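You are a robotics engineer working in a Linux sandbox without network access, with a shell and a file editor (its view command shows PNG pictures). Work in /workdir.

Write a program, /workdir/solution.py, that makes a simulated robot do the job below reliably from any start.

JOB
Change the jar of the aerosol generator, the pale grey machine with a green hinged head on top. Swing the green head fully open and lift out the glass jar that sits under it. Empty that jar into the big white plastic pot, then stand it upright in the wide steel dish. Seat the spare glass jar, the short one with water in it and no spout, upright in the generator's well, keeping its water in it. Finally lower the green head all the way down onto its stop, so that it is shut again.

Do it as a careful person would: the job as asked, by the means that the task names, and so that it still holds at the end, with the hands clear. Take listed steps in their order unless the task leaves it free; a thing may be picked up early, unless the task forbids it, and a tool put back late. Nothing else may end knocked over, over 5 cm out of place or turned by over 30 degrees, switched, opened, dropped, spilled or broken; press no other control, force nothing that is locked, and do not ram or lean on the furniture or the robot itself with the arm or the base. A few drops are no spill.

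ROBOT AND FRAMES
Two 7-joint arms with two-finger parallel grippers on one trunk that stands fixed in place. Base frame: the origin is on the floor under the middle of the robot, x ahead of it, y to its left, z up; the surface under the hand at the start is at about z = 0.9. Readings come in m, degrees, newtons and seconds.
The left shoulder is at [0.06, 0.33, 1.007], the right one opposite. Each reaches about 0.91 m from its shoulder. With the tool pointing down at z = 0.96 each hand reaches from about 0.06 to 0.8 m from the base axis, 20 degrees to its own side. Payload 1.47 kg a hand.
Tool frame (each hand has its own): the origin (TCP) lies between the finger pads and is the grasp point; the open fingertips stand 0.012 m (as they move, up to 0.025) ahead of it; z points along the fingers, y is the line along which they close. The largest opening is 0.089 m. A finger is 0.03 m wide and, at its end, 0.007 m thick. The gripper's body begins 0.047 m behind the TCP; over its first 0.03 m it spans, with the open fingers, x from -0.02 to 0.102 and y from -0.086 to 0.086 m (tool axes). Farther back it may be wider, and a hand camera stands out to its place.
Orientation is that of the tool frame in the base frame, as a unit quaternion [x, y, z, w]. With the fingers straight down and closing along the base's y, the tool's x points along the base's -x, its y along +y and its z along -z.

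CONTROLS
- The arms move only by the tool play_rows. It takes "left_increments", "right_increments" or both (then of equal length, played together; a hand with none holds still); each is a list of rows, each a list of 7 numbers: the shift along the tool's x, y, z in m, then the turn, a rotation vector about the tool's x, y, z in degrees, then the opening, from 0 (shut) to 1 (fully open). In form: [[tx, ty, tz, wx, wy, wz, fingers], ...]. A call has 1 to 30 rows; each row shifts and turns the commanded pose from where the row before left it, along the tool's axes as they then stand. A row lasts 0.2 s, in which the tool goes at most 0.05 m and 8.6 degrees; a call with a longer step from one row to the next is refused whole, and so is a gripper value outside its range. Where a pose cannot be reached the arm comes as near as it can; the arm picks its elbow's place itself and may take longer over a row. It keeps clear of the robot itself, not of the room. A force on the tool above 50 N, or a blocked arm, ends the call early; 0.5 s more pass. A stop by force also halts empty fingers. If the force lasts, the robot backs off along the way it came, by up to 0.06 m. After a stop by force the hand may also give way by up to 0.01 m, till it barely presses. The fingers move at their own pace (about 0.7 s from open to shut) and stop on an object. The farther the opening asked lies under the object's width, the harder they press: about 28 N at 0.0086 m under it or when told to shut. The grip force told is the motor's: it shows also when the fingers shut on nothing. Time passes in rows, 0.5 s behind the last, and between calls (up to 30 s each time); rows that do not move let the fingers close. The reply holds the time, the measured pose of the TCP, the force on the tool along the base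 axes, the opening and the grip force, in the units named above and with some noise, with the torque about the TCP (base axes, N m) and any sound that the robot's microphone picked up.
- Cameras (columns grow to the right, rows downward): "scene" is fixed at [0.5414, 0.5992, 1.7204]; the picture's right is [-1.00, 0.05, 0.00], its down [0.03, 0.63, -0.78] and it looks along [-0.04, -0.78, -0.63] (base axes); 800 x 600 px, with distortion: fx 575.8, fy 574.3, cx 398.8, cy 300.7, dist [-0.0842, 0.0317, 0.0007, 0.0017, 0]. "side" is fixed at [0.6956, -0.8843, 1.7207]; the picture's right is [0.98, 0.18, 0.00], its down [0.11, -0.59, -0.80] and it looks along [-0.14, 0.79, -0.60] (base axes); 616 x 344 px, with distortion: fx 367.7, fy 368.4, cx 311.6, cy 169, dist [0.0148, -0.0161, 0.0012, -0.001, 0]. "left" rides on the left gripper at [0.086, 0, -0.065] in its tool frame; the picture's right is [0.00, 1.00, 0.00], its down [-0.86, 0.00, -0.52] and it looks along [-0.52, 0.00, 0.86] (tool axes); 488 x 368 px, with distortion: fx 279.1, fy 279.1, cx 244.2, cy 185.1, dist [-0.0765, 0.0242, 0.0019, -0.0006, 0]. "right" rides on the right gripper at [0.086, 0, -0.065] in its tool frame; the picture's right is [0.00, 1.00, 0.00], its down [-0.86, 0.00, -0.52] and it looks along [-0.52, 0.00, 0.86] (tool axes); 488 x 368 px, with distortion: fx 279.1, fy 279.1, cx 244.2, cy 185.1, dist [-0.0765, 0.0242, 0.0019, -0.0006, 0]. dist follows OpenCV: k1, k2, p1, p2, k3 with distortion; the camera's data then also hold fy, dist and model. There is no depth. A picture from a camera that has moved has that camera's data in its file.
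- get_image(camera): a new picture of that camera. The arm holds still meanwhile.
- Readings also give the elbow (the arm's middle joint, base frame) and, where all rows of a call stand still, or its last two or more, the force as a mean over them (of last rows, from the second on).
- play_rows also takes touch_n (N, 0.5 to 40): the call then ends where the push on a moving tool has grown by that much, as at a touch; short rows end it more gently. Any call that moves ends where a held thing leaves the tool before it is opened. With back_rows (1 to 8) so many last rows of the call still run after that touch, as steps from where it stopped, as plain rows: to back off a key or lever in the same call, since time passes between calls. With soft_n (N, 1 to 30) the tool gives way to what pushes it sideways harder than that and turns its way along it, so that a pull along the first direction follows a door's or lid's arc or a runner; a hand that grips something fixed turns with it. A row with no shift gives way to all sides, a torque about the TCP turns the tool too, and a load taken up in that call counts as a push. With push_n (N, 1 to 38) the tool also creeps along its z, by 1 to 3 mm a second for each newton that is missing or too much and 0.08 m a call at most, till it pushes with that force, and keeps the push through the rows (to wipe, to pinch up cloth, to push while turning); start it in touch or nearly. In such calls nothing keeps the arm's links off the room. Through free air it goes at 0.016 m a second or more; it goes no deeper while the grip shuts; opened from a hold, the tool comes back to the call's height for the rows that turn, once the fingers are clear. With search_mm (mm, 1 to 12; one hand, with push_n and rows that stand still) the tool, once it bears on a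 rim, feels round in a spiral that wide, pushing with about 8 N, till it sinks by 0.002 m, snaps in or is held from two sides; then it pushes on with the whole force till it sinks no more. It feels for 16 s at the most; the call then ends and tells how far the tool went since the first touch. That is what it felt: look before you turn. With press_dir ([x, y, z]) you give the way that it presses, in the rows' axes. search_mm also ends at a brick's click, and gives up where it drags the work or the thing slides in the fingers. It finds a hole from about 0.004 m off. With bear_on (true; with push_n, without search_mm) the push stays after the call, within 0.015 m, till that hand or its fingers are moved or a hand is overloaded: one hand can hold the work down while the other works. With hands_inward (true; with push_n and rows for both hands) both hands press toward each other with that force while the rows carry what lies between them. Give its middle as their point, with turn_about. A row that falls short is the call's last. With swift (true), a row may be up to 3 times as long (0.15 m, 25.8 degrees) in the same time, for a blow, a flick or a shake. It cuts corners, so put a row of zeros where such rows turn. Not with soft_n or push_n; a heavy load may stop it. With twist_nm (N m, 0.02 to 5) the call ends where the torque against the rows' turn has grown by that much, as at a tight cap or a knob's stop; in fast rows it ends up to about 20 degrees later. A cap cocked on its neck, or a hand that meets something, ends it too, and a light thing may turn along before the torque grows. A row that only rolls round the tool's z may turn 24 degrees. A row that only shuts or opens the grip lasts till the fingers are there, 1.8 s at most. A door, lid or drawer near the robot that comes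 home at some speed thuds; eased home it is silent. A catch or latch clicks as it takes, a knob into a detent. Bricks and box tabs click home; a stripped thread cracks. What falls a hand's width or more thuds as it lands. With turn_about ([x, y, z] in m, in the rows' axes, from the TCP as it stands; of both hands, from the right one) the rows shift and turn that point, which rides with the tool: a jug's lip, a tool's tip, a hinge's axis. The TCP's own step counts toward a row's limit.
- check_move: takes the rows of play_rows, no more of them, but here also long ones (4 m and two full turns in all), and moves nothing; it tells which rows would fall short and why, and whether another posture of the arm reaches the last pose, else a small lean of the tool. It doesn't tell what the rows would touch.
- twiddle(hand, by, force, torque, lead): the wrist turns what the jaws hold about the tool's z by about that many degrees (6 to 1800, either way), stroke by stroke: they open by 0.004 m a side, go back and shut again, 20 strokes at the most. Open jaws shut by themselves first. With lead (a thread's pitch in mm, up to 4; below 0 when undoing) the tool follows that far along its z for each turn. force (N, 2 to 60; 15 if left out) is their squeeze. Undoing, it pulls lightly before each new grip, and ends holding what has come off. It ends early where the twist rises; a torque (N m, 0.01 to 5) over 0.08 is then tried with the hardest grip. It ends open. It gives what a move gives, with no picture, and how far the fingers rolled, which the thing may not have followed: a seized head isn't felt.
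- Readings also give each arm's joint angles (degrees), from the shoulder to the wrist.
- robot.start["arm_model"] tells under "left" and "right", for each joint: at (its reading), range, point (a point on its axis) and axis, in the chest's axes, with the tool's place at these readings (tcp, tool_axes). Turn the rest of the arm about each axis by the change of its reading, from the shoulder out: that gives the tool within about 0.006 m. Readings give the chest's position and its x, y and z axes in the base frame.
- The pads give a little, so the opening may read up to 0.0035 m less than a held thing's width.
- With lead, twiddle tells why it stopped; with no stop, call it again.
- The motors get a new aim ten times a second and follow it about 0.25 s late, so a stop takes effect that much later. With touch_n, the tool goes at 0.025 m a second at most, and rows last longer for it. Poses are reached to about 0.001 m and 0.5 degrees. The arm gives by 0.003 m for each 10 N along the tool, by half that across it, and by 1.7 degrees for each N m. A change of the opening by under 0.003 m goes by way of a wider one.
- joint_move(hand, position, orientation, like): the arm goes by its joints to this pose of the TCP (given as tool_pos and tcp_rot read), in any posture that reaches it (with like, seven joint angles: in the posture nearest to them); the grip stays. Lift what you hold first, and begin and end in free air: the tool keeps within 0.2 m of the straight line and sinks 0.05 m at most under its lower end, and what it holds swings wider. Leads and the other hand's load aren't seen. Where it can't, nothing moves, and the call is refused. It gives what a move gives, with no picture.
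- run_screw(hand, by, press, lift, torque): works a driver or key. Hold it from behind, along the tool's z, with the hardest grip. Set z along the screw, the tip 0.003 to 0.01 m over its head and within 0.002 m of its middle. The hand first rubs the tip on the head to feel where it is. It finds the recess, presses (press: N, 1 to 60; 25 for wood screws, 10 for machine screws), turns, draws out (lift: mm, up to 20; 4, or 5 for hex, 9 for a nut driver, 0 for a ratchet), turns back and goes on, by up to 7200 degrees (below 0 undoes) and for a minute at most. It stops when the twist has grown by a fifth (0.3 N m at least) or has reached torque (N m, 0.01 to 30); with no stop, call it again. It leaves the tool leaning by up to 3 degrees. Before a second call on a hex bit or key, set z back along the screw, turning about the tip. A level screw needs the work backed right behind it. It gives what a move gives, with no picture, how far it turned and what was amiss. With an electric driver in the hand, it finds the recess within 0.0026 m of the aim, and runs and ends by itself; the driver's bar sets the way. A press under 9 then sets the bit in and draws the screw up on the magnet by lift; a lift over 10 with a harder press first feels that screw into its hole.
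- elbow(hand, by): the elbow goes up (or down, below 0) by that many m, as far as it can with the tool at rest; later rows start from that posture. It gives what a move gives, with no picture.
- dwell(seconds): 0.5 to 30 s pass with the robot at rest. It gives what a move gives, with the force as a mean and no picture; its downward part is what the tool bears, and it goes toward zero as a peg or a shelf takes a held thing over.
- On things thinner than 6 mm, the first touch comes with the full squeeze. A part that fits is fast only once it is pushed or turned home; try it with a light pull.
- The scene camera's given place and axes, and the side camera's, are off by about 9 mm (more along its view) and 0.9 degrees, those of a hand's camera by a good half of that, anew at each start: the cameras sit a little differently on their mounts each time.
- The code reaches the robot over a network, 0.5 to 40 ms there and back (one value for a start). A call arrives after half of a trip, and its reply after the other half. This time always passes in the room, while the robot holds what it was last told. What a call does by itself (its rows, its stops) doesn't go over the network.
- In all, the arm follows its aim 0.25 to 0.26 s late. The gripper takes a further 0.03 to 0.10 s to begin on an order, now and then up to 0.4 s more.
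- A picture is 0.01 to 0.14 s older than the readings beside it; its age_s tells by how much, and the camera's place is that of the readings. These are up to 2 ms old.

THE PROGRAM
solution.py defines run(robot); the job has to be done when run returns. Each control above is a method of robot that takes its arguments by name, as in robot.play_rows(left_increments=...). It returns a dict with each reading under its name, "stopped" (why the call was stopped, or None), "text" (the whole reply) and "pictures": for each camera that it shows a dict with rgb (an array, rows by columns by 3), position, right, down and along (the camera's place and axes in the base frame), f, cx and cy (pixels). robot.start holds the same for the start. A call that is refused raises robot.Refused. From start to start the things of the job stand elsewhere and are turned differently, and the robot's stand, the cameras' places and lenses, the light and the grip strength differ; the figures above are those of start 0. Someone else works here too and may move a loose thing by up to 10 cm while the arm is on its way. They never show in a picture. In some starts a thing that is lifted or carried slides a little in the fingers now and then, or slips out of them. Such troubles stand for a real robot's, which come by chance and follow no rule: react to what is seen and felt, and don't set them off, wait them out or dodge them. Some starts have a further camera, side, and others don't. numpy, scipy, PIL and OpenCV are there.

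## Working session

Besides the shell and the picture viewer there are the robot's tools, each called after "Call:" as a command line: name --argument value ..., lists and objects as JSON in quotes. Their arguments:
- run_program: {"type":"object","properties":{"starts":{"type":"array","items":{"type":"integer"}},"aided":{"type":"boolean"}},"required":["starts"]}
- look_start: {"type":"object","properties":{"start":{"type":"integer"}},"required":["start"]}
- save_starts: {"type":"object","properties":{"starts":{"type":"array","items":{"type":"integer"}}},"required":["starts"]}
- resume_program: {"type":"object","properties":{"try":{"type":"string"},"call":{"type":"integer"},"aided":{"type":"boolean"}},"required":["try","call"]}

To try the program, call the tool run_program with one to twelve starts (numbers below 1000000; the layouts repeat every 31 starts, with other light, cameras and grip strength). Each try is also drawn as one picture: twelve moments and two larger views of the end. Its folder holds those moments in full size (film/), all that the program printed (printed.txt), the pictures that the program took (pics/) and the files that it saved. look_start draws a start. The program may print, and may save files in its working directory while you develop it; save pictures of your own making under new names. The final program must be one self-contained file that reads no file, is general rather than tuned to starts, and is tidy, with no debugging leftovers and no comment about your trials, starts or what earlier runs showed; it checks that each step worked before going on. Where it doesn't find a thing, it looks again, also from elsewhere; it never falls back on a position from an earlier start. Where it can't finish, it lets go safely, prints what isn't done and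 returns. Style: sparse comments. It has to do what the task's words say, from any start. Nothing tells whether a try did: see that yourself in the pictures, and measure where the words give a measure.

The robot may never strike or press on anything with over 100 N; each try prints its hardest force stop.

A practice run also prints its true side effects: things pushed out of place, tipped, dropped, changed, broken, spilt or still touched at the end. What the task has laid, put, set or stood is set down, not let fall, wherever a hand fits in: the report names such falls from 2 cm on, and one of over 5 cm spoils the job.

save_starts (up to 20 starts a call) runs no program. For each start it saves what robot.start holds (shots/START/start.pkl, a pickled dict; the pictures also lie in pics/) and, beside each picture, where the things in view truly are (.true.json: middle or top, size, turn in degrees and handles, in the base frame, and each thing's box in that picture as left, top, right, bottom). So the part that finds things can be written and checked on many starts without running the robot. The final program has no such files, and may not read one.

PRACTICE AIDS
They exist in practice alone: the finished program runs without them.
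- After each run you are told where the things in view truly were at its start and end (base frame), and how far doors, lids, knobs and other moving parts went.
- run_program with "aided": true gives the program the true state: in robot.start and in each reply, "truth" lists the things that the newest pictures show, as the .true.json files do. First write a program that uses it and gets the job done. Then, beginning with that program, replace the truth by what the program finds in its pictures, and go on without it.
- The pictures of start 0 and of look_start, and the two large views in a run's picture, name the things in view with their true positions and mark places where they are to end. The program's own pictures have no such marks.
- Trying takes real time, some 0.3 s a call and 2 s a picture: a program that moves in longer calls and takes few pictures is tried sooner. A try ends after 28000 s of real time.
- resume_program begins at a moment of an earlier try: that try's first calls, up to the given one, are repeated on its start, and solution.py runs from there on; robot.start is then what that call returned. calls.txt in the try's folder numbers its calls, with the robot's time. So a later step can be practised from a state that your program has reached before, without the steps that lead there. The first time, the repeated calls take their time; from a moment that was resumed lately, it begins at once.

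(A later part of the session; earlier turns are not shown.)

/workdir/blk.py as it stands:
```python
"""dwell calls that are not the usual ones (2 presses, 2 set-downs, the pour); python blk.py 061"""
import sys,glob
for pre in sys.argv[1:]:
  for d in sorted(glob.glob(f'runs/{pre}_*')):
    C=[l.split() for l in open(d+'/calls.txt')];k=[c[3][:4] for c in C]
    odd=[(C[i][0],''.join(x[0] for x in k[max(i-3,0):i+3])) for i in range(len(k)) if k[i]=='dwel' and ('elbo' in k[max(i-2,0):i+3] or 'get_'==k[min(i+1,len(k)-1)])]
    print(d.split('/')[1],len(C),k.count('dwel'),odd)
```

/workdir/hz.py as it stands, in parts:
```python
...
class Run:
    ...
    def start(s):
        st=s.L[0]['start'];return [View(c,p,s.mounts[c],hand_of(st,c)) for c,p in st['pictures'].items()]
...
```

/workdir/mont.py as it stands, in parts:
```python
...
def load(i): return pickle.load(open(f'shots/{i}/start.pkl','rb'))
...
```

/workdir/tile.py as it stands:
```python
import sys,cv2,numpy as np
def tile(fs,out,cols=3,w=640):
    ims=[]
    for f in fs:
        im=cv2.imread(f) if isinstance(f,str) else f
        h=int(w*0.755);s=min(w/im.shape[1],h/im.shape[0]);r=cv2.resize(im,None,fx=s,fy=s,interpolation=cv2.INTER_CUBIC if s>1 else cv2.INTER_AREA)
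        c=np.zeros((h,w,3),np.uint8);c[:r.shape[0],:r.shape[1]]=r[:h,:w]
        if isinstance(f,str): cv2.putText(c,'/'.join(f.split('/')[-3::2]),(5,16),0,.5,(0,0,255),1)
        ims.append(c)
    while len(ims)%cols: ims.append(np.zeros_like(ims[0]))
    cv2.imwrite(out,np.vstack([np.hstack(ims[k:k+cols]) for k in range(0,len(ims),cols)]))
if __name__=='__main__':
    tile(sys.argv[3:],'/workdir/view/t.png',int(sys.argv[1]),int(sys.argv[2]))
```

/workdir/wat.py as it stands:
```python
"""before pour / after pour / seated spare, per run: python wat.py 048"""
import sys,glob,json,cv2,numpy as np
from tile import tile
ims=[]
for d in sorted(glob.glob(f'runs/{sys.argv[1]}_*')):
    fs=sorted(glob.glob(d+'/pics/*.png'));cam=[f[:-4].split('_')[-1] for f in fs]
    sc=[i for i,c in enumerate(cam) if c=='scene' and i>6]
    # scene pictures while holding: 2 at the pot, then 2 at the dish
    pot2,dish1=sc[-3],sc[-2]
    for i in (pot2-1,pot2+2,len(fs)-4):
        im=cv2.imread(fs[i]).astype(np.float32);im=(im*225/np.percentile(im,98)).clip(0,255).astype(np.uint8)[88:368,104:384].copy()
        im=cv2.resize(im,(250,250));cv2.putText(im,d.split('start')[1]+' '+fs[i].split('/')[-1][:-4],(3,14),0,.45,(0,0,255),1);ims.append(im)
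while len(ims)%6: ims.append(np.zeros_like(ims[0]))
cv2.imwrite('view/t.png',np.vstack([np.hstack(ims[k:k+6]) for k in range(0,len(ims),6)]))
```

```bash
cd /workdir; md5sum solution.py; cat runs/074*/printed.txt | head; python blk.py 074; for s in 1079 1082 1084; do awk '{printf "%s", substr($4,1,1)}' runs/074_start$s/calls.txt; echo; ls runs/074_start$s/pics/*.png | xargs -n1 basename | sed 's/.png//' | tr '\n' ' '; echo; done; python wat.py 074
```

```text
53f71201ce475621077e37eb81d54209  solution.py
074_start1078 195 9 [('6', 'pepdpe'), ('24', 'pepdgp'), ('36', 'pepdpd'), ('38', 'pdpdgp')]
074_start1079 202 9 [('2', 'pdpe'), ('6', 'pepdpe'), ('32', 'egpdpe'), ('38', 'pepdgp'), ('134', 'gppdpe')]
074_start1080 193 9 [('2', 'pdpe'), ('14', 'pdpdgp'), ('38', 'pepdgp')]
074_start1081 190 8 [('6', 'pepdpe'), ('32', 'egpdpe'), ('38', 'pepdgp')]
074_start1082 212 9 [('32', 'egpdpe'), ('36', 'pepdpd'), ('38', 'pdpdgp')]
074_start1083 189 8 [('6', 'pepdpe'), ('32', 'egpdpe'), ('38', 'pepdgp')]
074_start1084 265 13 [('6', 'pepdpe'), ('29', 'pepdgp'), ('32', 'dgpdpe'), ('36', 'pepdpe'), ('169', 'pepdgp'), ('174', 'pepdgp'), ('177', 'dgpdpe'), ('181', 'pepdpe')]
pdpepdpeggpepegpepegpepegpepegpdpepepdgpepegpepegpepegpepepepegpgpppppppppppppdpppgpepepgpgppgpgpgpegggpgggpppdppggpegggppgggppdppgppdpepepeppepepepepgpgppgpgpgpeggpgppdppgppepegpgpppppppppppppppppgpepe
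000_left 000_right 000_scene 000_side 013_scene 014_side 020_left 026_left 032_left 038_left 050_right 056_right 062_right 068_right 080_left 083_left 104_left 111_left 114_left 117_left 119_left 122_left 126_left 127_scene 128_side 130_left 131_scene 132_side 140_left 141_left 145_left 146_scene 147_side 150_left 151_scene 152_side 158_left 182_left 184_left 187_left 189_left 191_left 194_left 195_left 198_left 204_left 210_left 213_left 232_left 
pepepepeggpepegpepegpepegpepegpdpepdpdgpepegpepegpepegpepepepegpgpppppppppppppdpppgpepepgpgppgpgppdpppgppepepgpgppgpgpgpegggpgggpppdppggpegggppgggppdppgppepepgpgppgpgpgpeggpgppdppgppepegpgpppppppppppppppdpppgpepe
000_left 000_right 000_scene 000_side 012_scene 013_side 019_left 025_left 031_left 037_left 049_right 055_right 061_right 067_right 079_left 081_left 103_left 110_left 113_left 116_left 118_left 126_left 134_left 136_left 140_left 142_left 144_left 148_left 149_scene 150_side 152_left 153_scene 154_side 162_left 163_left 166_left 167_scene 168_side 171_left 172_scene 173_side 179_left 187_left 189_left 192_left 195_left 197_left 200_left 201_left 203_left 210_left 216_left 218_left 240_left 
pepepdpeggpepegpepegpepegpepdgpdpepdpegpepegpepegpepegpepepepegpgpppppppppppppdpppgpepepgpgppgpgpgpegggpgggpppdppggpegggppgggppdppgppepepgpgppgpgpppppepeggpepegpepegpepdgpepdgpdpepdpegpepegpepegpepegpepepepepgpgppgpgpgpeggpgppdppgppepegpgppppppppppppppdpppgpepepepe
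000_left 000_right 000_scene 000_side 013_scene 014_side 020_left 026_left 032_left 039_left 050_right 056_right 062_right 068_right 080_left 083_left 104_left 111_left 114_left 117_left 119_left 122_left 125_left 126_scene 127_side 129_left 130_scene 131_side 139_left 140_left 144_left 145_scene 146_side 149_left 150_scene 151_side 157_left 165_left 167_left 171_left 173_left 183_scene 184_side 189_left 194_left 200_left 205_left 215_right 221_right 226_right 231_right 243_left 245_left 248_left 250_left 253_left 256_left 257_left 259_left 265_left 272_left 274_left 294_left 
```

View /workdir/view/t.png

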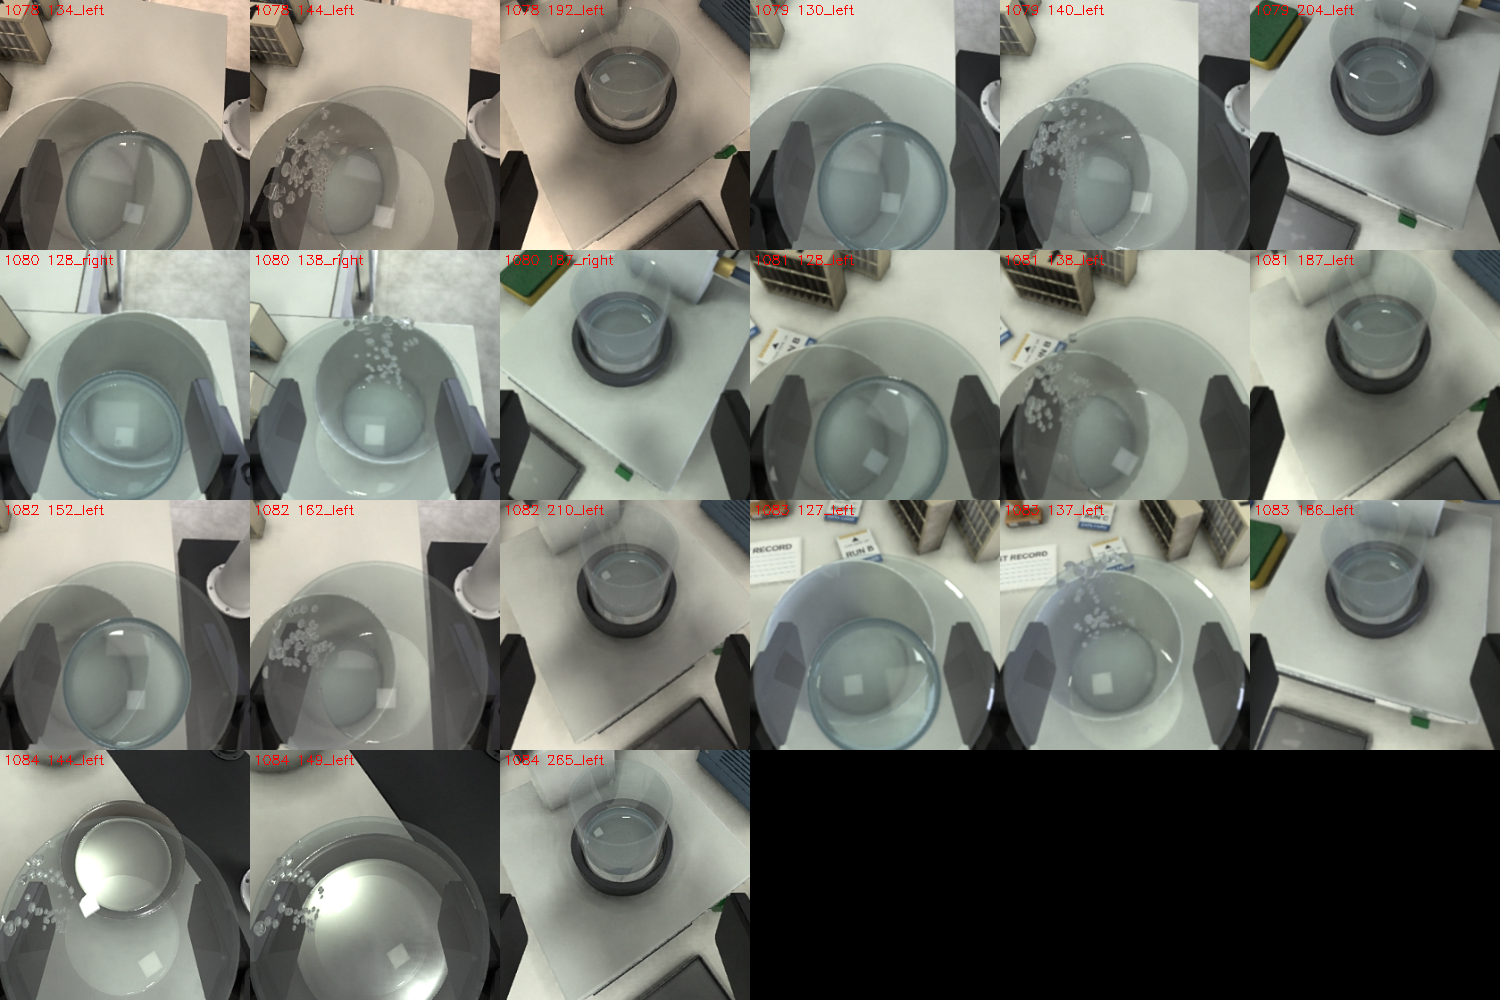

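```bash
cd /workdir && sed -n 131,152p runs/074_start1079/calls.txt; a=runs/074_start1082/pics; b=runs/074_start1084/pics; python tile.py 4 380 $a/116_left.png $a/118_left.png $a/126_left.png $a/142_left.png $b/171_left.png $b/173_left.png $b/243_left.png $b/250_left.png
```

```text
131 262.3 s get_image
132 264.1 s play_rows
133 275.7 s play_rows
134 276.7 s dwell
135 282.1 s play_rows
136 282.9 s elbow
137 286.4 s play_rows
138 287.6 s elbow
139 291.2 s play_rows
140 292.2 s elbow
141 296.7 s play_rows
142 308.7 s play_rows
143 309.7 s elbow
144 313.3 s play_rows
145 314.3 s elbow
146 317.2 s play_rows
147 318.8 s elbow
148 323.1 s play_rows
149 324.1 s elbow
150 328.6 s play_rows
151 329.5 s get_image
152 331.2 s play_rows
```

View /workdir/view/t.png

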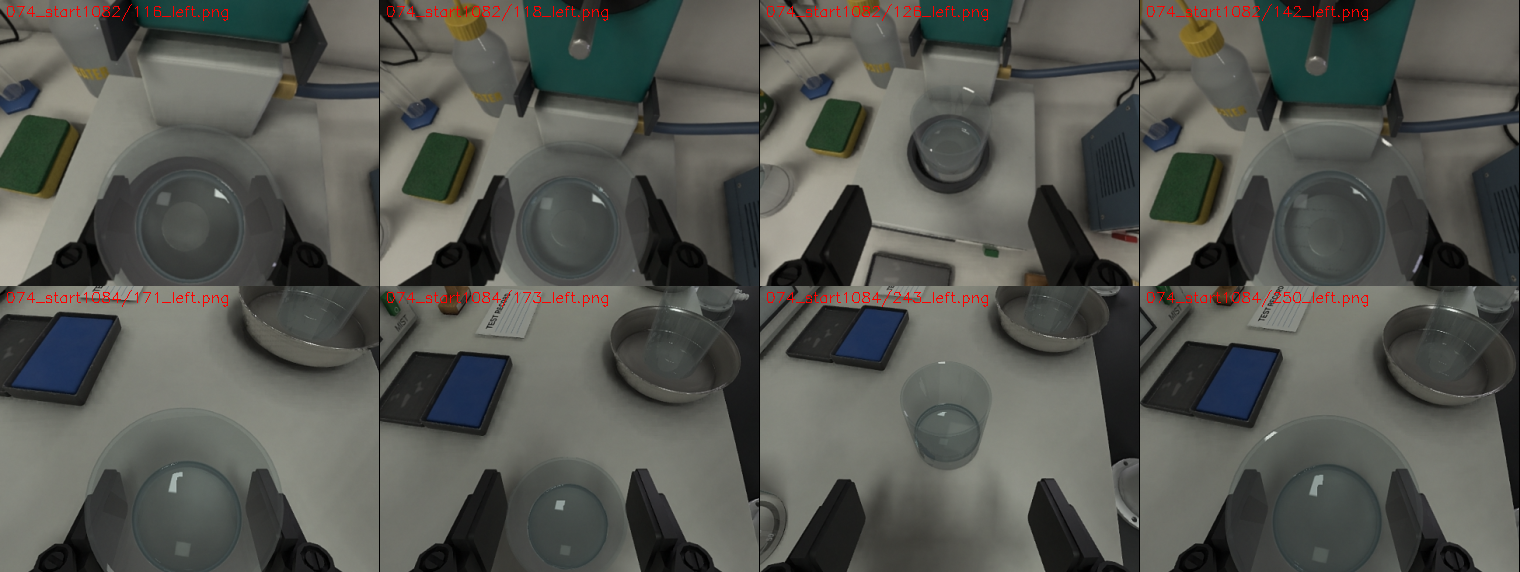

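```bash
cd /workdir; cat > solution.py <<'EOF'
def run(robot):
    for r in (robot.start, robot.dwell(seconds=0.5)):
        print(r.get("stopped"), [l for l in r["text"].split("\n") if l and not l.startswith(("left", "right", "chest"))])
EOF
```

```text
(no output)
```

Call:
resume_program --try "074_start1079" --call 150 --aided true

```text
start 1079: the program ran to its end; ended at 330 s after 1 calls; force stops 0; side effects: none; picture: runs/075_start1079/film.png
truly, at the start (base frame, m): generator head middle [0.774, 0.16, 1.091], turned to -0.0 degrees (shut 0.0, open 100.0); generator jar middle [0.755, 0.16, 1.039], turned -90.0 degrees; waste water pot middle [0.353, -0.121, 0.965], turned 66.0 degrees; steel parts dish middle [0.3, 0.178, 0.921], turned -78.0 degrees; spare jar middle [0.542, 0.295, 0.939], turned -2.0 degrees; well of the generator top [0.755, 0.16, 1.0], turned -90.0 degrees; absolute filter middle [0.545, -0.31, 0.95], turned -86.0 degrees; coarse filter middle [0.565, -0.405, 0.95], turned -99.0 degrees; clogged filter middle [0.57, -0.22, 0.95], turned -77.0 degrees; memory card middle [0.53, -0.13, 0.902], turned -78.0 degrees
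truly, at the end (base frame, m): generator head middle [0.857, 0.16, 1.159], turned to 100.0 degrees (shut 0.0, open 100.0); generator jar middle [0.301, 0.179, 0.953], turned 110.0 degrees; waste water pot middle [0.353, -0.121, 0.965], turned 66.0 degrees; steel parts dish middle [0.3, 0.178, 0.921], turned -78.0 degrees; spare jar middle [0.542, 0.295, 0.939], turned -2.0 degrees; well of the generator top [0.755, 0.16, 1.0], turned -90.0 degrees; ink pad middle [0.565, 0.19, 0.908], turned -90.0 degrees; beaker middle [0.55, 0.45, 0.947], turned -90.0 degrees; generator switch middle [0.664, 0.096, 0.951], turned to -12.0 degrees (shut -12.0, open 12.0); test record card middle [0.53, 0.02, 0.901], turned -90.0 degrees; rubber stamp middle [0.63, 0.01, 0.939], turned -90.0 degrees; flask of salt water middle [0.69, 0.44, 0.972], turned -90.0 degrees; aerosol generator middle [0.775, 0.16, 0.988], turned -90.0 degrees; salt pot middle [0.57, 0.56, 0.93], turned -90.0 degrees; sponge middle [0.81, 0.36, 0.916]; memory card middle [0.53, -0.13, 0.902], turned -78.0 degrees
truly, parts that move: generator head turns from 0 (shut) to 100 (open) degrees: -0 at the start, -0 to 100 on the way, 100 at the end; cleaner spray trigger turns from 0 (shut) to 20 (open) degrees: -0 at the start, -0 to -0 on the way, -0 at the end; generator switch turns from -12 (shut) to 12 (open) degrees: -12 at the start, -12 to -12 on the way, -12 at the end; fan speed dial turns from -120 (shut) to 120 (open) degrees: -120 at the start, -120 to -120 on the way, -120 at the end; fan switch turns from -12 (shut) to 12 (open) degrees: -12 at the start, -12 to -12 on the way, -12 at the end; top drawer slides from 0 (shut) to 475 (open) mm: 0 at the start, 0 to 0 on the way, 0 at the end
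None ['time_s: 328.6']
None ['time_s: 329.6']
```

```bash
cd /workdir && cp sol_run070.py solution.py && md5sum solution.py
```

```text
53f71201ce475621077e37eb81d54209  solution.py
```

Call:
run_program --starts '[1086,1087,1089,1090,1092,1108,1116]'

```text
start 1086: the program ran to its end; ended at 386 s after 194 calls; force stops 0; side effects: none; picture: runs/076_start1086/film.png
truly, at the start (base frame, m): generator head middle [0.774, 0.01, 1.091], turned to -0.0 degrees (shut 0.0, open 100.0); generator jar middle [0.755, 0.01, 1.039], turned -90.0 degrees; waste water pot middle [0.365, -0.466, 0.965], turned -14.0 degrees; steel parts dish middle [0.29, 0.034, 0.921], turned 156.0 degrees; spare jar middle [0.446, 0.395, 0.939], turned 51.0 degrees; well of the generator top [0.755, 0.01, 1.0], turned -90.0 degrees
truly, at the end (base frame, m): generator head middle [0.774, 0.01, 1.091], turned to -0.0 degrees (shut 0.0, open 100.0); generator jar middle [0.291, 0.037, 0.953], turned -69.0 degrees; waste water pot middle [0.365, -0.466, 0.965], turned -14.0 degrees; steel parts dish middle [0.29, 0.034, 0.921], turned 156.0 degrees; spare jar middle [0.752, 0.011, 1.039], turned -13.0 degrees; well of the generator top [0.755, 0.01, 1.0], turned -90.0 degrees
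truly, parts that move: generator head turns from 0 (shut) to 100 (open) degrees: -0 at the start, -0 to 100 on the way, -0 at the end; cleaner spray trigger turns from 0 (shut) to 20 (open) degrees: -0 at the start, -0 to -0 on the way, -0 at the end; generator switch turns from -12 (shut) to 12 (open) degrees: -12 at the start, -12 to -12 on the way, -12 at the end; fan speed dial turns from -120 (shut) to 120 (open) degrees: -120 at the start, -120 to -120 on the way, -120 at the end; fan switch turns from -12 (shut) to 12 (open) degrees: -12 at the start, -12 to -12 on the way, -12 at the end; lab balance side door slides from 0 (shut) to 108 (open) mm: 0 at the start, 0 to 0 on the way, 0 at the end; lab balance tare button slides from 0 (shut) to 2 (open) mm: -0 at the start, -0 to -0 on the way, -0 at the end

start 1087: the program ran to its end; ended at 356 s after 189 calls; force stops 0; side effects: none; picture: runs/076_start1087/film.png
truly, at the start (base frame, m): generator head middle [0.824, 0.16, 1.091], turned to -0.0 degrees (shut 0.0, open 100.0); generator jar middle [0.805, 0.16, 1.039], turned -90.0 degrees; waste water pot middle [0.361, -0.141, 0.965], turned -137.0 degrees; steel parts dish middle [0.411, 0.093, 0.921], turned -99.0 degrees; spare jar middle [0.536, 0.336, 0.939], turned -131.0 degrees; well of the generator top [0.805, 0.16, 1.0], turned -90.0 degrees; absolute filter middle [0.595, -0.31, 0.95], turned -86.0 degrees; coarse filter middle [0.615, -0.405, 0.95], turned -99.0 degrees; clogged filter middle [0.62, -0.22, 0.95], turned -77.0 degrees
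truly, at the end (base frame, m): generator head middle [0.824, 0.16, 1.091], turned to -0.0 degrees (shut 0.0, open 100.0); generator jar middle [0.41, 0.096, 0.953], turned -73.0 degrees; waste water pot middle [0.361, -0.141, 0.965], turned -137.0 degrees; steel parts dish middle [0.411, 0.093, 0.921], turned -99.0 degrees; spare jar middle [0.805, 0.16, 1.039], turned -155.0 degrees; well of the generator top [0.805, 0.16, 1.0], turned -90.0 degrees
truly, parts that move: generator head turns from 0 (shut) to 100 (open) degrees: -0 at the start, -0 to 100 on the way, -0 at the end; cleaner spray trigger turns from 0 (shut) to 20 (open) degrees: -0 at the start, -0 to -0 on the way, -0 at the end; generator switch turns from -12 (shut) to 12 (open) degrees: -12 at the start, -12 to -12 on the way, -12 at the end; fan speed dial turns from -120 (shut) to 120 (open) degrees: -120 at the start, -120 to -120 on the way, -120 at the end; fan switch turns from -12 (shut) to 12 (open) degrees: -12 at the start, -12 to -12 on the way, -12 at the end

start 1089: the program ran to its end; ended at 385 s after 193 calls; force stops 0; side effects: none; picture: runs/076_start1089/film.png
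truly, at the start (base frame, m): generator head middle [0.724, -0.04, 1.091], turned to -0.0 degrees (shut 0.0, open 100.0); generator jar middle [0.705, -0.04, 1.039], turned -90.0 degrees; waste water pot middle [0.278, -0.476, 0.965], turned 105.0 degrees; steel parts dish middle [0.269, -0.053, 0.921], turned -10.0 degrees; spare jar middle [0.549, 0.13, 0.939], turned -25.0 degrees; well of the generator top [0.705, -0.04, 1.0], turned -90.0 degrees
truly, at the end (base frame, m): generator head middle [0.724, -0.04, 1.091], turned to -0.0 degrees (shut 0.0, open 100.0); generator jar middle [0.269, -0.054, 0.953], turned 125.0 degrees; waste water pot middle [0.278, -0.476, 0.965], turned 105.0 degrees; steel parts dish middle [0.269, -0.053, 0.921], turned -10.0 degrees; spare jar middle [0.705, -0.041, 1.039], turned -65.0 degrees; well of the generator top [0.705, -0.04, 1.0], turned -90.0 degrees
truly, parts that move: generator head turns from 0 (shut) to 100 (open) degrees: -0 at the start, -0 to 100 on the way, -0 at the end; cleaner spray trigger turns from 0 (shut) to 20 (open) degrees: -0 at the start, -0 to -0 on the way, -0 at the end; lab balance side door slides from 0 (shut) to 108 (open) mm: 0 at the start, 0 to 0 on the way, 0 at the end; generator switch turns from -12 (shut) to 12 (open) degrees: -12 at the start, -12 to -12 on the way, -12 at the end; fan speed dial turns from -120 (shut) to 120 (open) degrees: -120 at the start, -120 to -120 on the way, -120 at the end; fan switch turns from -12 (shut) to 12 (open) degrees: -12 at the start, -12 to -12 on the way, -12 at the end; lab balance tare button slides from 0 (shut) to 2 (open) mm: -0 at the start, -0 to -0 on the way, -0 at the end

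start 1090: the program ran to its end; ended at 672 s after 335 calls; force stops 0; side effects: jar tipped; spilled 68 ml or g; jar was dropped, not set down; something was spilt; picture: runs/076_start1090/film.png
truly, at the start (base frame, m): generator head middle [0.824, 0.16, 1.091], turned to -0.0 degrees (shut 0.0, open 100.0); generator jar middle [0.805, 0.16, 1.039], turned -90.0 degrees; waste water pot middle [0.419, -0.165, 0.965], turned -91.0 degrees; steel parts dish middle [0.384, 0.103, 0.921], turned -25.0 degrees; spare jar middle [0.558, 0.319, 0.939], turned 95.0 degrees; well of the generator top [0.805, 0.16, 1.0], turned -90.0 degrees; absolute filter middle [0.595, -0.31, 0.95], turned -86.0 degrees; coarse filter middle [0.615, -0.405, 0.95], turned -99.0 degrees; clogged filter middle [0.62, -0.22, 0.95], turned -77.0 degrees
truly, at the end (base frame, m): generator head middle [0.907, 0.16, 1.159], turned to 100.0 degrees (shut 0.0, open 100.0); generator jar middle [0.652, 0.071, 0.934], turned 87.0 degrees; waste water pot middle [0.419, -0.165, 0.965], turned -91.0 degrees; steel parts dish middle [0.384, 0.103, 0.921], turned -25.0 degrees; spare jar middle [0.558, 0.319, 0.939], turned 95.0 degrees; well of the generator top [0.805, 0.16, 1.0], turned -90.0 degrees
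truly, parts that move: generator head turns from 0 (shut) to 100 (open) degrees: -0 at the start, -0 to 100 on the way, 100 at the end; cleaner spray trigger turns from 0 (shut) to 20 (open) degrees: -0 at the start, -0 to -0 on the way, -0 at the end; generator switch turns from -12 (shut) to 12 (open) degrees: -12 at the start, -12 to -11.9 on the way, -11.9 at the end; fan speed dial turns from -120 (shut) to 120 (open) degrees: -120 at the start, -120 to -120 on the way, -120 at the end; fan switch turns from -12 (shut) to 12 (open) degrees: -12 at the start, -12 to -12 on the way, -12 at the end
Held up: the old jar isn't standing anywhere in view.
Held up: the old jar isn't standing anywhere in view.
Held up: the old jar isn't standing anywhere in view.
Not done: empty the old jar and stand it in the dish; seat the spare jar; shut the head.

start 1092: the program ran to its end; ended at 361 s after 190 calls; force stops 0; side effects: none; picture: runs/076_start1092/film.png
truly, at the start (base frame, m): generator head middle [0.724, 0.26, 1.091], turned to -0.0 degrees (shut 0.0, open 100.0); generator jar middle [0.705, 0.26, 1.039], turned -90.0 degrees; waste water pot middle [0.327, -0.134, 0.965], turned -167.0 degrees; steel parts dish middle [0.286, 0.111, 0.921], turned -134.0 degrees; spare jar middle [0.292, 0.392, 0.939], turned 150.0 degrees; well of the generator top [0.705, 0.26, 1.0], turned -90.0 degrees; coarse filter middle [0.515, -0.305, 0.95], turned -99.0 degrees; absolute filter middle [0.495, -0.21, 0.95], turned -86.0 degrees; clogged filter middle [0.52, -0.12, 0.95], turned -77.0 degrees
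truly, at the end (base frame, m): generator head middle [0.724, 0.26, 1.091], turned to -0.0 degrees (shut 0.0, open 100.0); generator jar middle [0.284, 0.11, 0.953], turned 171.0 degrees; waste water pot middle [0.327, -0.134, 0.965], turned -166.0 degrees; steel parts dish middle [0.286, 0.111, 0.921], turned -134.0 degrees; spare jar middle [0.706, 0.261, 1.039], turned -164.0 degrees; well of the generator top [0.705, 0.26, 1.0], turned -90.0 degrees
truly, parts that move: generator head turns from 0 (shut) to 100 (open) degrees: -0 at the start, -0 to 100 on the way, -0 at the end; cleaner spray trigger turns from 0 (shut) to 20 (open) degrees: -0 at the start, -0 to -0 on the way, -0 at the end; lab balance side door slides from 0 (shut) to 108 (open) mm: 0 at the start, 0 to 0 on the way, 0 at the end; generator switch turns from -12 (shut) to 12 (open) degrees: -12 at the start, -12 to -12 on the way, -12 at the end; fan speed dial turns from -120 (shut) to 120 (open) degrees: -120 at the start, -120 to -120 on the way, -120 at the end; fan switch turns from -12 (shut) to 12 (open) degrees: -12 at the start, -12 to -12 on the way, -12 at the end

start 1108: the program ran to its end; ended at 400 s after 198 calls; force stops 0; side effects: none; picture: runs/076_start1108/film.png
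truly, at the start (base frame, m): generator head middle [0.724, 0.16, 1.091], turned to -0.0 degrees (shut 0.0, open 100.0); generator jar middle [0.705, 0.16, 1.039], turned -90.0 degrees; waste water pot middle [0.245, -0.093, 0.965], turned 31.0 degrees; steel parts dish middle [0.348, 0.076, 0.921], turned 180.0 degrees; spare jar middle [0.203, 0.349, 0.939], turned -155.0 degrees; well of the generator top [0.705, 0.16, 1.0], turned -90.0 degrees; absolute filter middle [0.495, -0.31, 0.95], turned -86.0 degrees; coarse filter middle [0.515, -0.405, 0.95], turned -99.0 degrees; clogged filter middle [0.52, -0.22, 0.95], turned -77.0 degrees; memory card middle [0.48, -0.13, 0.902], turned -78.0 degrees; fan speed dial middle [0.648, -0.212, 0.962], turned to -120.0 degrees (shut -120.0, open 120.0)
truly, at the end (base frame, m): generator head middle [0.724, 0.16, 1.091], turned to -0.0 degrees (shut 0.0, open 100.0); generator jar middle [0.349, 0.075, 0.953], turned 132.0 degrees; waste water pot middle [0.245, -0.093, 0.965], turned 31.0 degrees; steel parts dish middle [0.348, 0.076, 0.921], turned -180.0 degrees; spare jar middle [0.707, 0.16, 1.039], turned -81.0 degrees; well of the generator top [0.705, 0.16, 1.0], turned -90.0 degrees
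truly, parts that move: generator head turns from 0 (shut) to 100 (open) degrees: -0 at the start, -0 to 100 on the way, -0 at the end; fan speed dial turns from -120 (shut) to 120 (open) degrees: -120 at the start, -120 to -120 on the way, -120 at the end; cleaner spray trigger turns from 0 (shut) to 20 (open) degrees: -0 at the start, -0 to -0 on the way, -0 at the end; lab balance side door slides from 0 (shut) to 108 (open) mm: 0 at the start, 0 to 0 on the way, 0 at the end; generator switch turns from -12 (shut) to 12 (open) degrees: -12 at the start, -12 to -12 on the way, -12 at the end; fan switch turns from -12 (shut) to 12 (open) degrees: -12 at the start, -12 to -12 on the way, -12 at the end; lab balance tare button slides from 0 (shut) to 2 (open) mm: -0 at the start, -0 to -0 on the way, -0 at the end

start 1116: the program ran to its end; ended at 372 s after 193 calls; force stops 0; side effects: none; picture: runs/076_start1116/film.png
truly, at the start (base frame, m): generator head middle [0.774, -0.09, 1.091], turned to -0.0 degrees (shut 0.0, open 100.0); generator jar middle [0.755, -0.09, 1.039], turned -90.0 degrees; waste water pot middle [0.399, -0.399, 0.965], turned -18.0 degrees; steel parts dish middle [0.34, -0.035, 0.921], turned 130.0 degrees; spare jar middle [0.45, 0.122, 0.939], turned -6.0 degrees; well of the generator top [0.755, -0.09, 1.0], turned -90.0 degrees; salt pot middle [0.57, 0.31, 0.93], turned -90.0 degrees; beaker middle [0.55, 0.2, 0.947], turned -90.0 degrees; weighing dish middle [0.53, 0.415, 0.912], turned -90.0 degrees; cleaner spray trigger middle [0.763, 0.28, 1.125], turned to -0.0 degrees (shut 0.0, open 20.0); lab balance tare button middle [0.712, 0.43, 0.961], slid to -0.0 (shut 0.0, open 0.002);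 flask of salt water middle [0.69, 0.19, 0.972], turned -90.0 degrees; stirring spoon middle [0.59, 0.56, 0.907], turned -83.0 degrees; lab balance side door middle [0.83, 0.388, 1.092], slid to 0.0 (shut 0.0, open 0.108); cleaner spray middle [0.8, 0.28, 1.035], turned 0.0 degrees
truly, at the end (base frame, m): generator head middle [0.774, -0.09, 1.091], turned to -0.0 degrees (shut 0.0, open 100.0); generator jar middle [0.341, -0.036, 0.953], turned -130.0 degrees; waste water pot middle [0.399, -0.399, 0.965], turned -18.0 degrees; steel parts dish middle [0.34, -0.035, 0.921], turned 130.0 degrees; spare jar middle [0.756, -0.09, 1.039], turned -34.0 degrees; well of the generator top [0.755, -0.09, 1.0], turned -90.0 degrees
truly, parts that move: generator head turns from 0 (shut) to 100 (open) degrees: -0 at the start, -0 to 100 on the way, -0 at the end; cleaner spray trigger turns from 0 (shut) to 20 (open) degrees: -0 at the start, -0 to -0 on the way, -0 at the end; lab balance tare button slides from 0 (shut) to 2 (open) mm: -0 at the start, -0 to -0 on the way, -0 at the end; lab balance side door slides from 0 (shut) to 108 (open) mm: 0 at the start, 0 to 0 on the way, 0 at the end; lab oven heat dial turns from 0 (shut) to 270 (open) degrees: 0 at the start, 0 to 0 on the way, 0 at the end; lab oven door turns from 0 (shut) to 110 (open) degrees: 0 at the start, 0 to 0 on the way, 0 at the end; generator switch turns from -12 (shut) to 12 (open) degrees: -12 at the start, -12 to -12 on the way, -12 at the end; fan speed dial turns from -120 (shut) to 120 (open) degrees: -120 at the start, -120 to -120 on the way, -120 at the end
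```

```bash
cd /workdir; md5sum solution.py; sed -n 84,108p runs/076_start1090/calls.txt; ls runs/076_start1090/pics/*.png | xargs -n1 basename | sed 's/.png//' | tr '\n' ' '; echo; python blk.py 076; for s in 1086 1089 1108 1116; do awk '{printf "%s", substr($4,1,1)}' runs/076_start$s/calls.txt; echo; done
```

```text
53f71201ce475621077e37eb81d54209  solution.py
84 176.6 s elbow
85 178.7 s play_rows
86 179.9 s elbow
87 184.5 s play_rows
88 188.7 s get_image
89 189.9 s play_rows
90 189.9 s get_image
91 192.5 s play_rows
92 194.1 s play_rows
93 194.1 s get_image
94 196.2 s play_rows
95 196.3 s get_image
96 199.6 s play_rows
97 201.1 s play_rows
98 204.9 s play_rows
99 205.7 s elbow
100 208.5 s play_rows
101 210.2 s elbow
102 210.3 s get_image
103 210.3 s get_image
104 213.2 s play_rows
105 214.1 s elbow
106 216.4 s play_rows
107 217.6 s elbow
108 217.7 s get_image
000_left 000_right 000_scene 000_side 012_scene 013_side 019_left 025_left 031_left 037_left 049_right 055_right 061_right 067_right 079_left 081_left 102_left 109_left 112_left 115_left 117_left 126_scene 127_side 132_left 138_left 143_left 149_left 159_right 164_right 170_right 175_right 186_left 191_left 201_right 207_right 212_scene 213_side 218_left 223_left 229_left 234_left 244_right 249_right 254_right 260_right 270_left 275_left 285_right 290_right 295_scene 296_side 301_left 306_left 311_left 317_left 326_right 331_right 337_right 342_right 352_left 357_left 366_right 372_right 
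076_start1086 194 9 [('14', 'pepdgp'), ('32', 'egpdpe'), ('38', 'pepdgp'), ('56', 'egpdpe')]
076_start1087 189 9 [('6', 'pepdpe'), ('32', 'egpdpe'), ('36', 'pepdpe'), ('56', 'egpdpe')]
076_start1089 193 7 [('14', 'pdpdgp')]
076_start1090 335 11 [('32', 'egpdpe'), ('36', 'pepdpd'), ('38', 'pdpdgp'), ('56', 'egpdpe'), ('129', 'pepdpd'), ('131', 'pdpdgp'), ('203', 'egpdpe'), ('207', 'pepdpd'), ('209', 'pdpdgp'), ('287', 'pepdgp')]
076_start1092 190 8 [('24', 'pepdgp'), ('29', 'pepdgp'), ('36', 'pepdpe')]
076_start1108 198 7 [('36', 'pepdpd'), ('38', 'pdpdgp')]
076_start1116 193 6 [('18', 'pepdgp')]
pepepepeggpepdgpepegpepegpepegpdpepepdgpepegpepegpepegpdpepepegpgpppppppppppppdpppgpepepepepgpgppgpgpgpegggpgggpppdppggpegggppgggppdppgppepepgpgppgpgpgpeggpgppdppgppepegpgppppppppppppppdpppgpepe
pepepepeggpdpdgpepegpepegpepegpepepepegpepegpepegpepegpepepepegpgppppppppppppdpppgpepepgpgppgpgpgpegggpgggpppdppggpegggppgggppdppgppepepepepgpgppgpgpgpeggpgppdppgppepegpgppppppppppppppdpppgpepe
pepepepeggpepegpepegpepegpepegpepepdpdgpepegpepegpepegpepepepepepegpgppppppppppppdpppgpepepgpgppgpgpgpegggpgggpppdppggpegggppgggppdppgppepepgpgppgpgpgpeggpgppdppgppepegpgpppppppppppppppdpppgpepepepe
pepepepepepeggpepdgpepegpepegpepegpepepepegpepegpepegpepegpepepepegpgppppppppppppdpppgpepepgpgppgpgpgpegggpgggpppdppggpegggppgggppdppgppepepgpgppgpgpgpeggpgppdppgppepegpgppppppppppppppdpppgpepe
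```

View /workdir/runs/076_start1090/film.png

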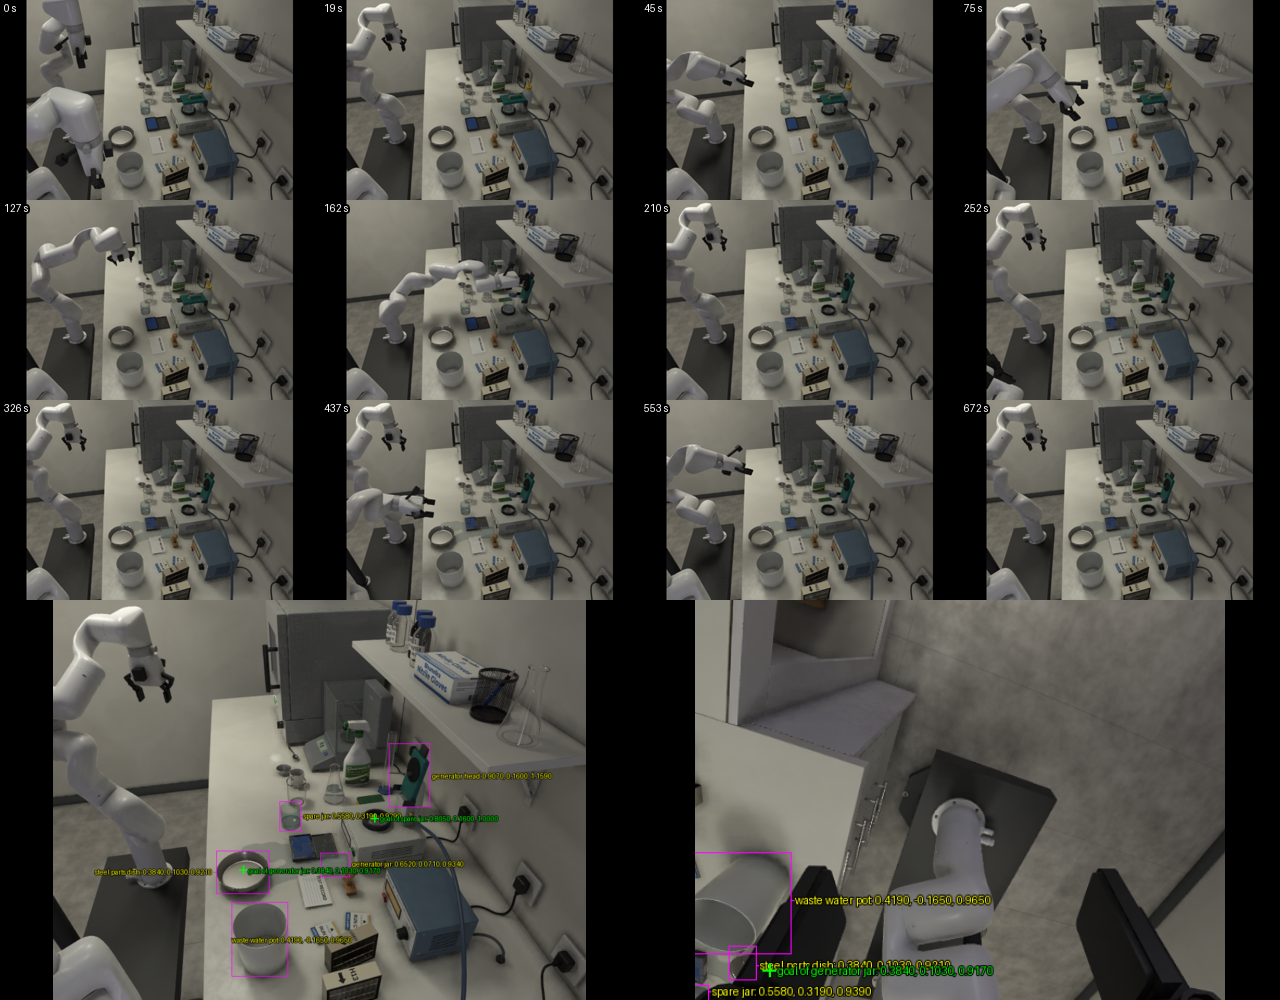

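```bash
cd /workdir && a=runs/076_start1090/pics; python tile.py 3 488 $a/112_left.png $a/115_left.png $a/117_left.png; python - <<'EOF'
import json
for n in ('115_left','117_left'):
    print(n,json.load(open(f'/workdir/runs/076_start1090/pics/{n}.json')))
EOF
sed -n 250,263p src/b2_fit.py >/dev/null; grep -n "def fit_held" -A48 src/b2_fit.py
```

```text
115_left {'position': [0.7899, 0.1495, 1.153], 'right': [0.5164, -0.8564, -0.0019], 'down': [-0.7501, -0.4512, -0.4834], 'along': [0.4132, 0.251, -0.8754], 'f': 279.1, 'cx': 244.2, 'cy': 185.1, 'fy': 279.1, 'dist': [-0.0765, 0.0242, 0.0019, -0.0006, 0], 'model': 'radial', 'age_s': 0.05}
117_left {'position': [0.7915, 0.1521, 1.2087], 'right': [0.5162, -0.8565, -0.0011], 'down': [-0.7502, -0.4515, -0.4831], 'along': [0.4132, 0.2501, -0.8757], 'f': 279.1, 'cx': 244.2, 'cy': 185.1, 'fy': 279.1, 'dist': [-0.0765, 0.0242, 0.0019, -0.0006, 0], 'model': 'radial', 'age_s': 0.033}
179:def fit_held(view, pose, grasp, rng, standing):
180-    """The grasp as the jar's rim and water line show it, and how well each of the two shows.
181-
182-    While the jar is still standing its height is known, and the water's level is measured instead."""
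183-    azimuth = np.degrees(np.arctan2(pose[1][0, 1], -pose[1][1, 1]))
184-    forward, across = heading(azimuth), heading(azimuth + 90)
185-    tilt = np.degrees(np.arctan2(-pose[1][:, 2] @ UP, pose[1][:, 2] @ forward)) - grasp.pitch
186-    start = np.array([grasp.ahead, grasp.height, tilt, 0.0, grasp.level, grasp.rim])
187-
188-    def parts(x, blur):
189-        axes = turn(across, x[:, 2])
190-        feet = pose[0] - apply(axes, x[:, :1] * forward + x[:, 1:2] * UP) + x[:, 3:4] * across
191-        rim = placed(circle(JAR_R, 0, 64), feet + axes[..., 2] * x[:, 5:6], axes)
192-        water = placed(circle(WATER_R, 0, 48), feet + axes[..., 2] * x[:, 4:5])
193-        return [pooled([(view.glass_inside(curve, blur)[0] + 0.5 * view.edge_along(curve, blur)[0],
194-                         view.sample(view.framed, view.across(curve)[0]))], 0.05) for curve in (rim, water)]
195-
196-    def search(origin, spread, blur):
197-        def score(steps):
198-            x = origin + steps * spread
199-            rim, water = parts(x, blur)
200-            return (rim + water * (1.0 if grasp.level > JAR_FLOOR else 0.35)
201-                    - 0.12 * (1 - 1 / (1 + ((x[:, 2] - tilt) / 4) ** 2)) - (x[:, 3] / 0.006) ** 2)
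202-        steps, best = climb(score, np.zeros(6), np.ones(6), rng, 6, 300)
203-        return best, origin + steps * spread
204-
205-    if standing:
206-        free, guesses = np.array([1, 0, 0, 1, 1, 1]), [(0.0, [0.003, 0, 0, 0.001, 0.004, 0.002])]
207-    else:
208-        free = np.array([1, 1, 1, 1, 0, 0])
209-        guesses = [(0.0, [0.003, 0.003, 2, 0.0005, 0, 0]), (0.008, [0.005, 0.008, 7, 0.0005, 0, 0]),
210-                   (0.024, [0.005, 0.008, 4, 0.0005, 0, 0])]
211-    rough = [search(start + [0, slide, 0, 0, 0, 0], spread, 4.0)[1] for slide, spread in guesses]
212-    _, x = max((search(x, free * [0.0007, 0.001, 1, 0.0004, 0.0015, 0.001], 1.0) for x in rough), key=lambda r: r[0])
213-    return Grasp(grasp.pitch + tilt - x[2], *x[[0, 1, 4, 5]]), *(part[0] for part in parts(x[None], 1.0))
214-
215-
216-def level_slice(views, z, step, shape):
217-    """The pictures laid on a level plane: how well their edges agree there, and in how many it shows bare."""
218-    grain, seen, bare = (np.zeros(shape + extra, np.float32) for extra in ((2,), (), ()))
219-    for view in views:
220-        p, rot = view.pose()
221-        if p[2] < z + 0.06:
222-            continue
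223-        plane = view.lens @ rot.T @ np.c_[[0, step, 0], [step, 0, 0], vec(*Room.CORNER[:2] + step / 2, z) - p]
224-        ahead = plane[2, 0] * np.arange(shape[1]) + plane[2, 1] * np.arange(shape[0])[:, None] + plane[2, 2] > 0
225-        grey, plain = (cv2.warpPerspective(image, plane, shape[::-1], flags=cv2.INTER_LINEAR | cv2.WARP_INVERSE_MAP,
226-                                           borderValue=outside)
227-                       for image, outside in ((np.where(view.valid, view.blurred("dark", 0.7), np.nan), np.nan),
```

View /workdir/view/t.png

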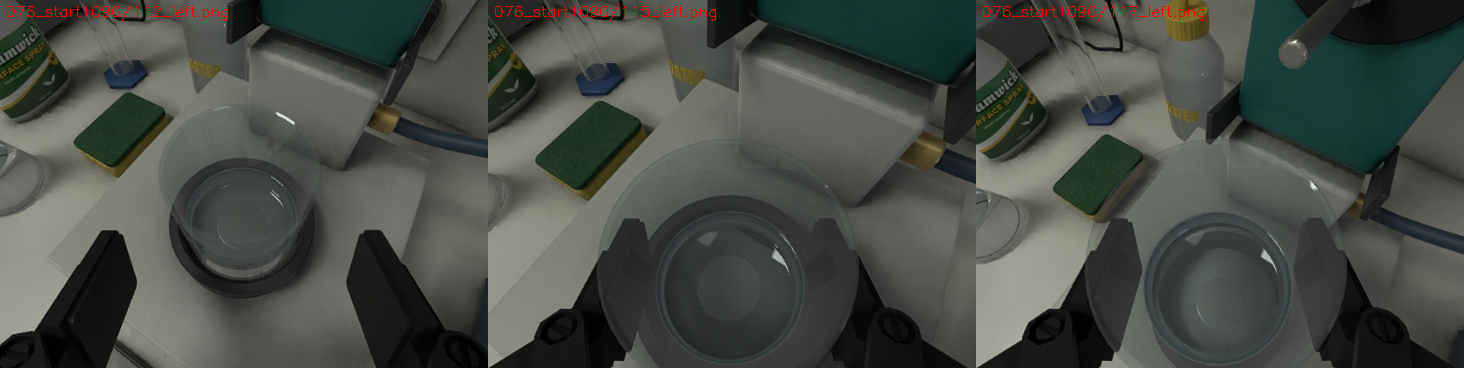

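```bash
cd /workdir; cat > solution.py <<'EOF'
def run(robot):
    print(robot.start.get("stopped"), [l for l in robot.start["text"].split("\n") if l and not l.startswith(("right", "chest"))])
EOF
```

```text
(no output)
```

Call:
resume_program --try "076_start1090" --call 96 --aided true

```text
start 1090: the program ran to its end; ended at 200 s after 0 calls; force stops 0; side effects: jar tipped; spilled 68 ml or g; jar was dropped, not set down; something was spilt; picture: runs/077_start1090/film.png
truly, at the start (base frame, m): generator head middle [0.824, 0.16, 1.091], turned to -0.0 degrees (shut 0.0, open 100.0); generator jar middle [0.805, 0.16, 1.039], turned -90.0 degrees; waste water pot middle [0.419, -0.165, 0.965], turned -91.0 degrees; steel parts dish middle [0.384, 0.103, 0.921], turned -25.0 degrees; spare jar middle [0.558, 0.319, 0.939], turned 95.0 degrees; well of the generator top [0.805, 0.16, 1.0], turned -90.0 degrees; absolute filter middle [0.595, -0.31, 0.95], turned -86.0 degrees; coarse filter middle [0.615, -0.405, 0.95], turned -99.0 degrees; clogged filter middle [0.62, -0.22, 0.95], turned -77.0 degrees
truly, at the end (base frame, m): generator head middle [0.907, 0.16, 1.159], turned to 100.0 degrees (shut 0.0, open 100.0); generator jar middle [0.658, 0.102, 0.934], turned -101.0 degrees; waste water pot middle [0.419, -0.165, 0.965], turned -91.0 degrees; steel parts dish middle [0.384, 0.103, 0.921], turned -25.0 degrees; spare jar middle [0.558, 0.319, 0.939], turned 95.0 degrees; well of the generator top [0.805, 0.16, 1.0], turned -90.0 degrees; generator switch middle [0.714, 0.096, 0.951], turned to -11.9 degrees (shut -12.0, open 12.0); aerosol generator middle [0.825, 0.16, 0.988], turned -90.0 degrees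; rubber stamp middle [0.68, 0.01, 0.939], turned -90.0 degrees; ink pad middle [0.61, 0.19, 0.908], turned -92.0 degrees; test record card middle [0.58, 0.02, 0.901], turned -90.0 degrees; fan switch middle [0.754, -0.078, 0.936], turned to -12.0 degrees (shut -12.0, open 12.0); memory card middle [0.67, -0.115, 0.902], turned -107.0 degrees; fan control box middle [0.835, -0.155, 0.965], turned -90.0 degrees; memory card middle [0.58, -0.13, 0.902], turned -78.0 degrees; sponge middle [0.86, 0.36, 0.916]
truly, parts that move: generator head turns from 0 (shut) to 100 (open) degrees: -0 at the start, -0 to 100 on the way, 100 at the end; cleaner spray trigger turns from 0 (shut) to 20 (open) degrees: -0 at the start, -0 to -0 on the way, -0 at the end; generator switch turns from -12 (shut) to 12 (open) degrees: -12 at the start, -12 to -11.9 on the way, -11.9 at the end; fan speed dial turns from -120 (shut) to 120 (open) degrees: -120 at the start, -120 to -120 on the way, -120 at the end; fan switch turns from -12 (shut) to 12 (open) degrees: -12 at the start, -12 to -12 on the way, -12 at the end
None ['time_s: 199.6', 'left_tool_pos: [0.6871, 0.1246, 1.1216]', 'left_tcp_rot: [0.838, 0.232, 0.475, -0.133]', 'left_ft_force: [-0.2, 0.1, 0.4]', 'left_wrist_torque: [-0.01, -0.01, 0.05]', 'left_opening: 0.0549', 'left_grip_force: 0.1', 'left_joint angles: [26.9, 15.3, 5.5, 91.7, -65.2, 59.2, 91.9]', 'left_elbow: [0.1725, 0.2689, 1.2753]', "left joints allow a turn about the tool's z of: [260.0, -80.0]"]
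```

```bash
cd /workdir && cp sol_run070.py solution.py && md5sum solution.py
```

```text
53f71201ce475621077e37eb81d54209  solution.py
```

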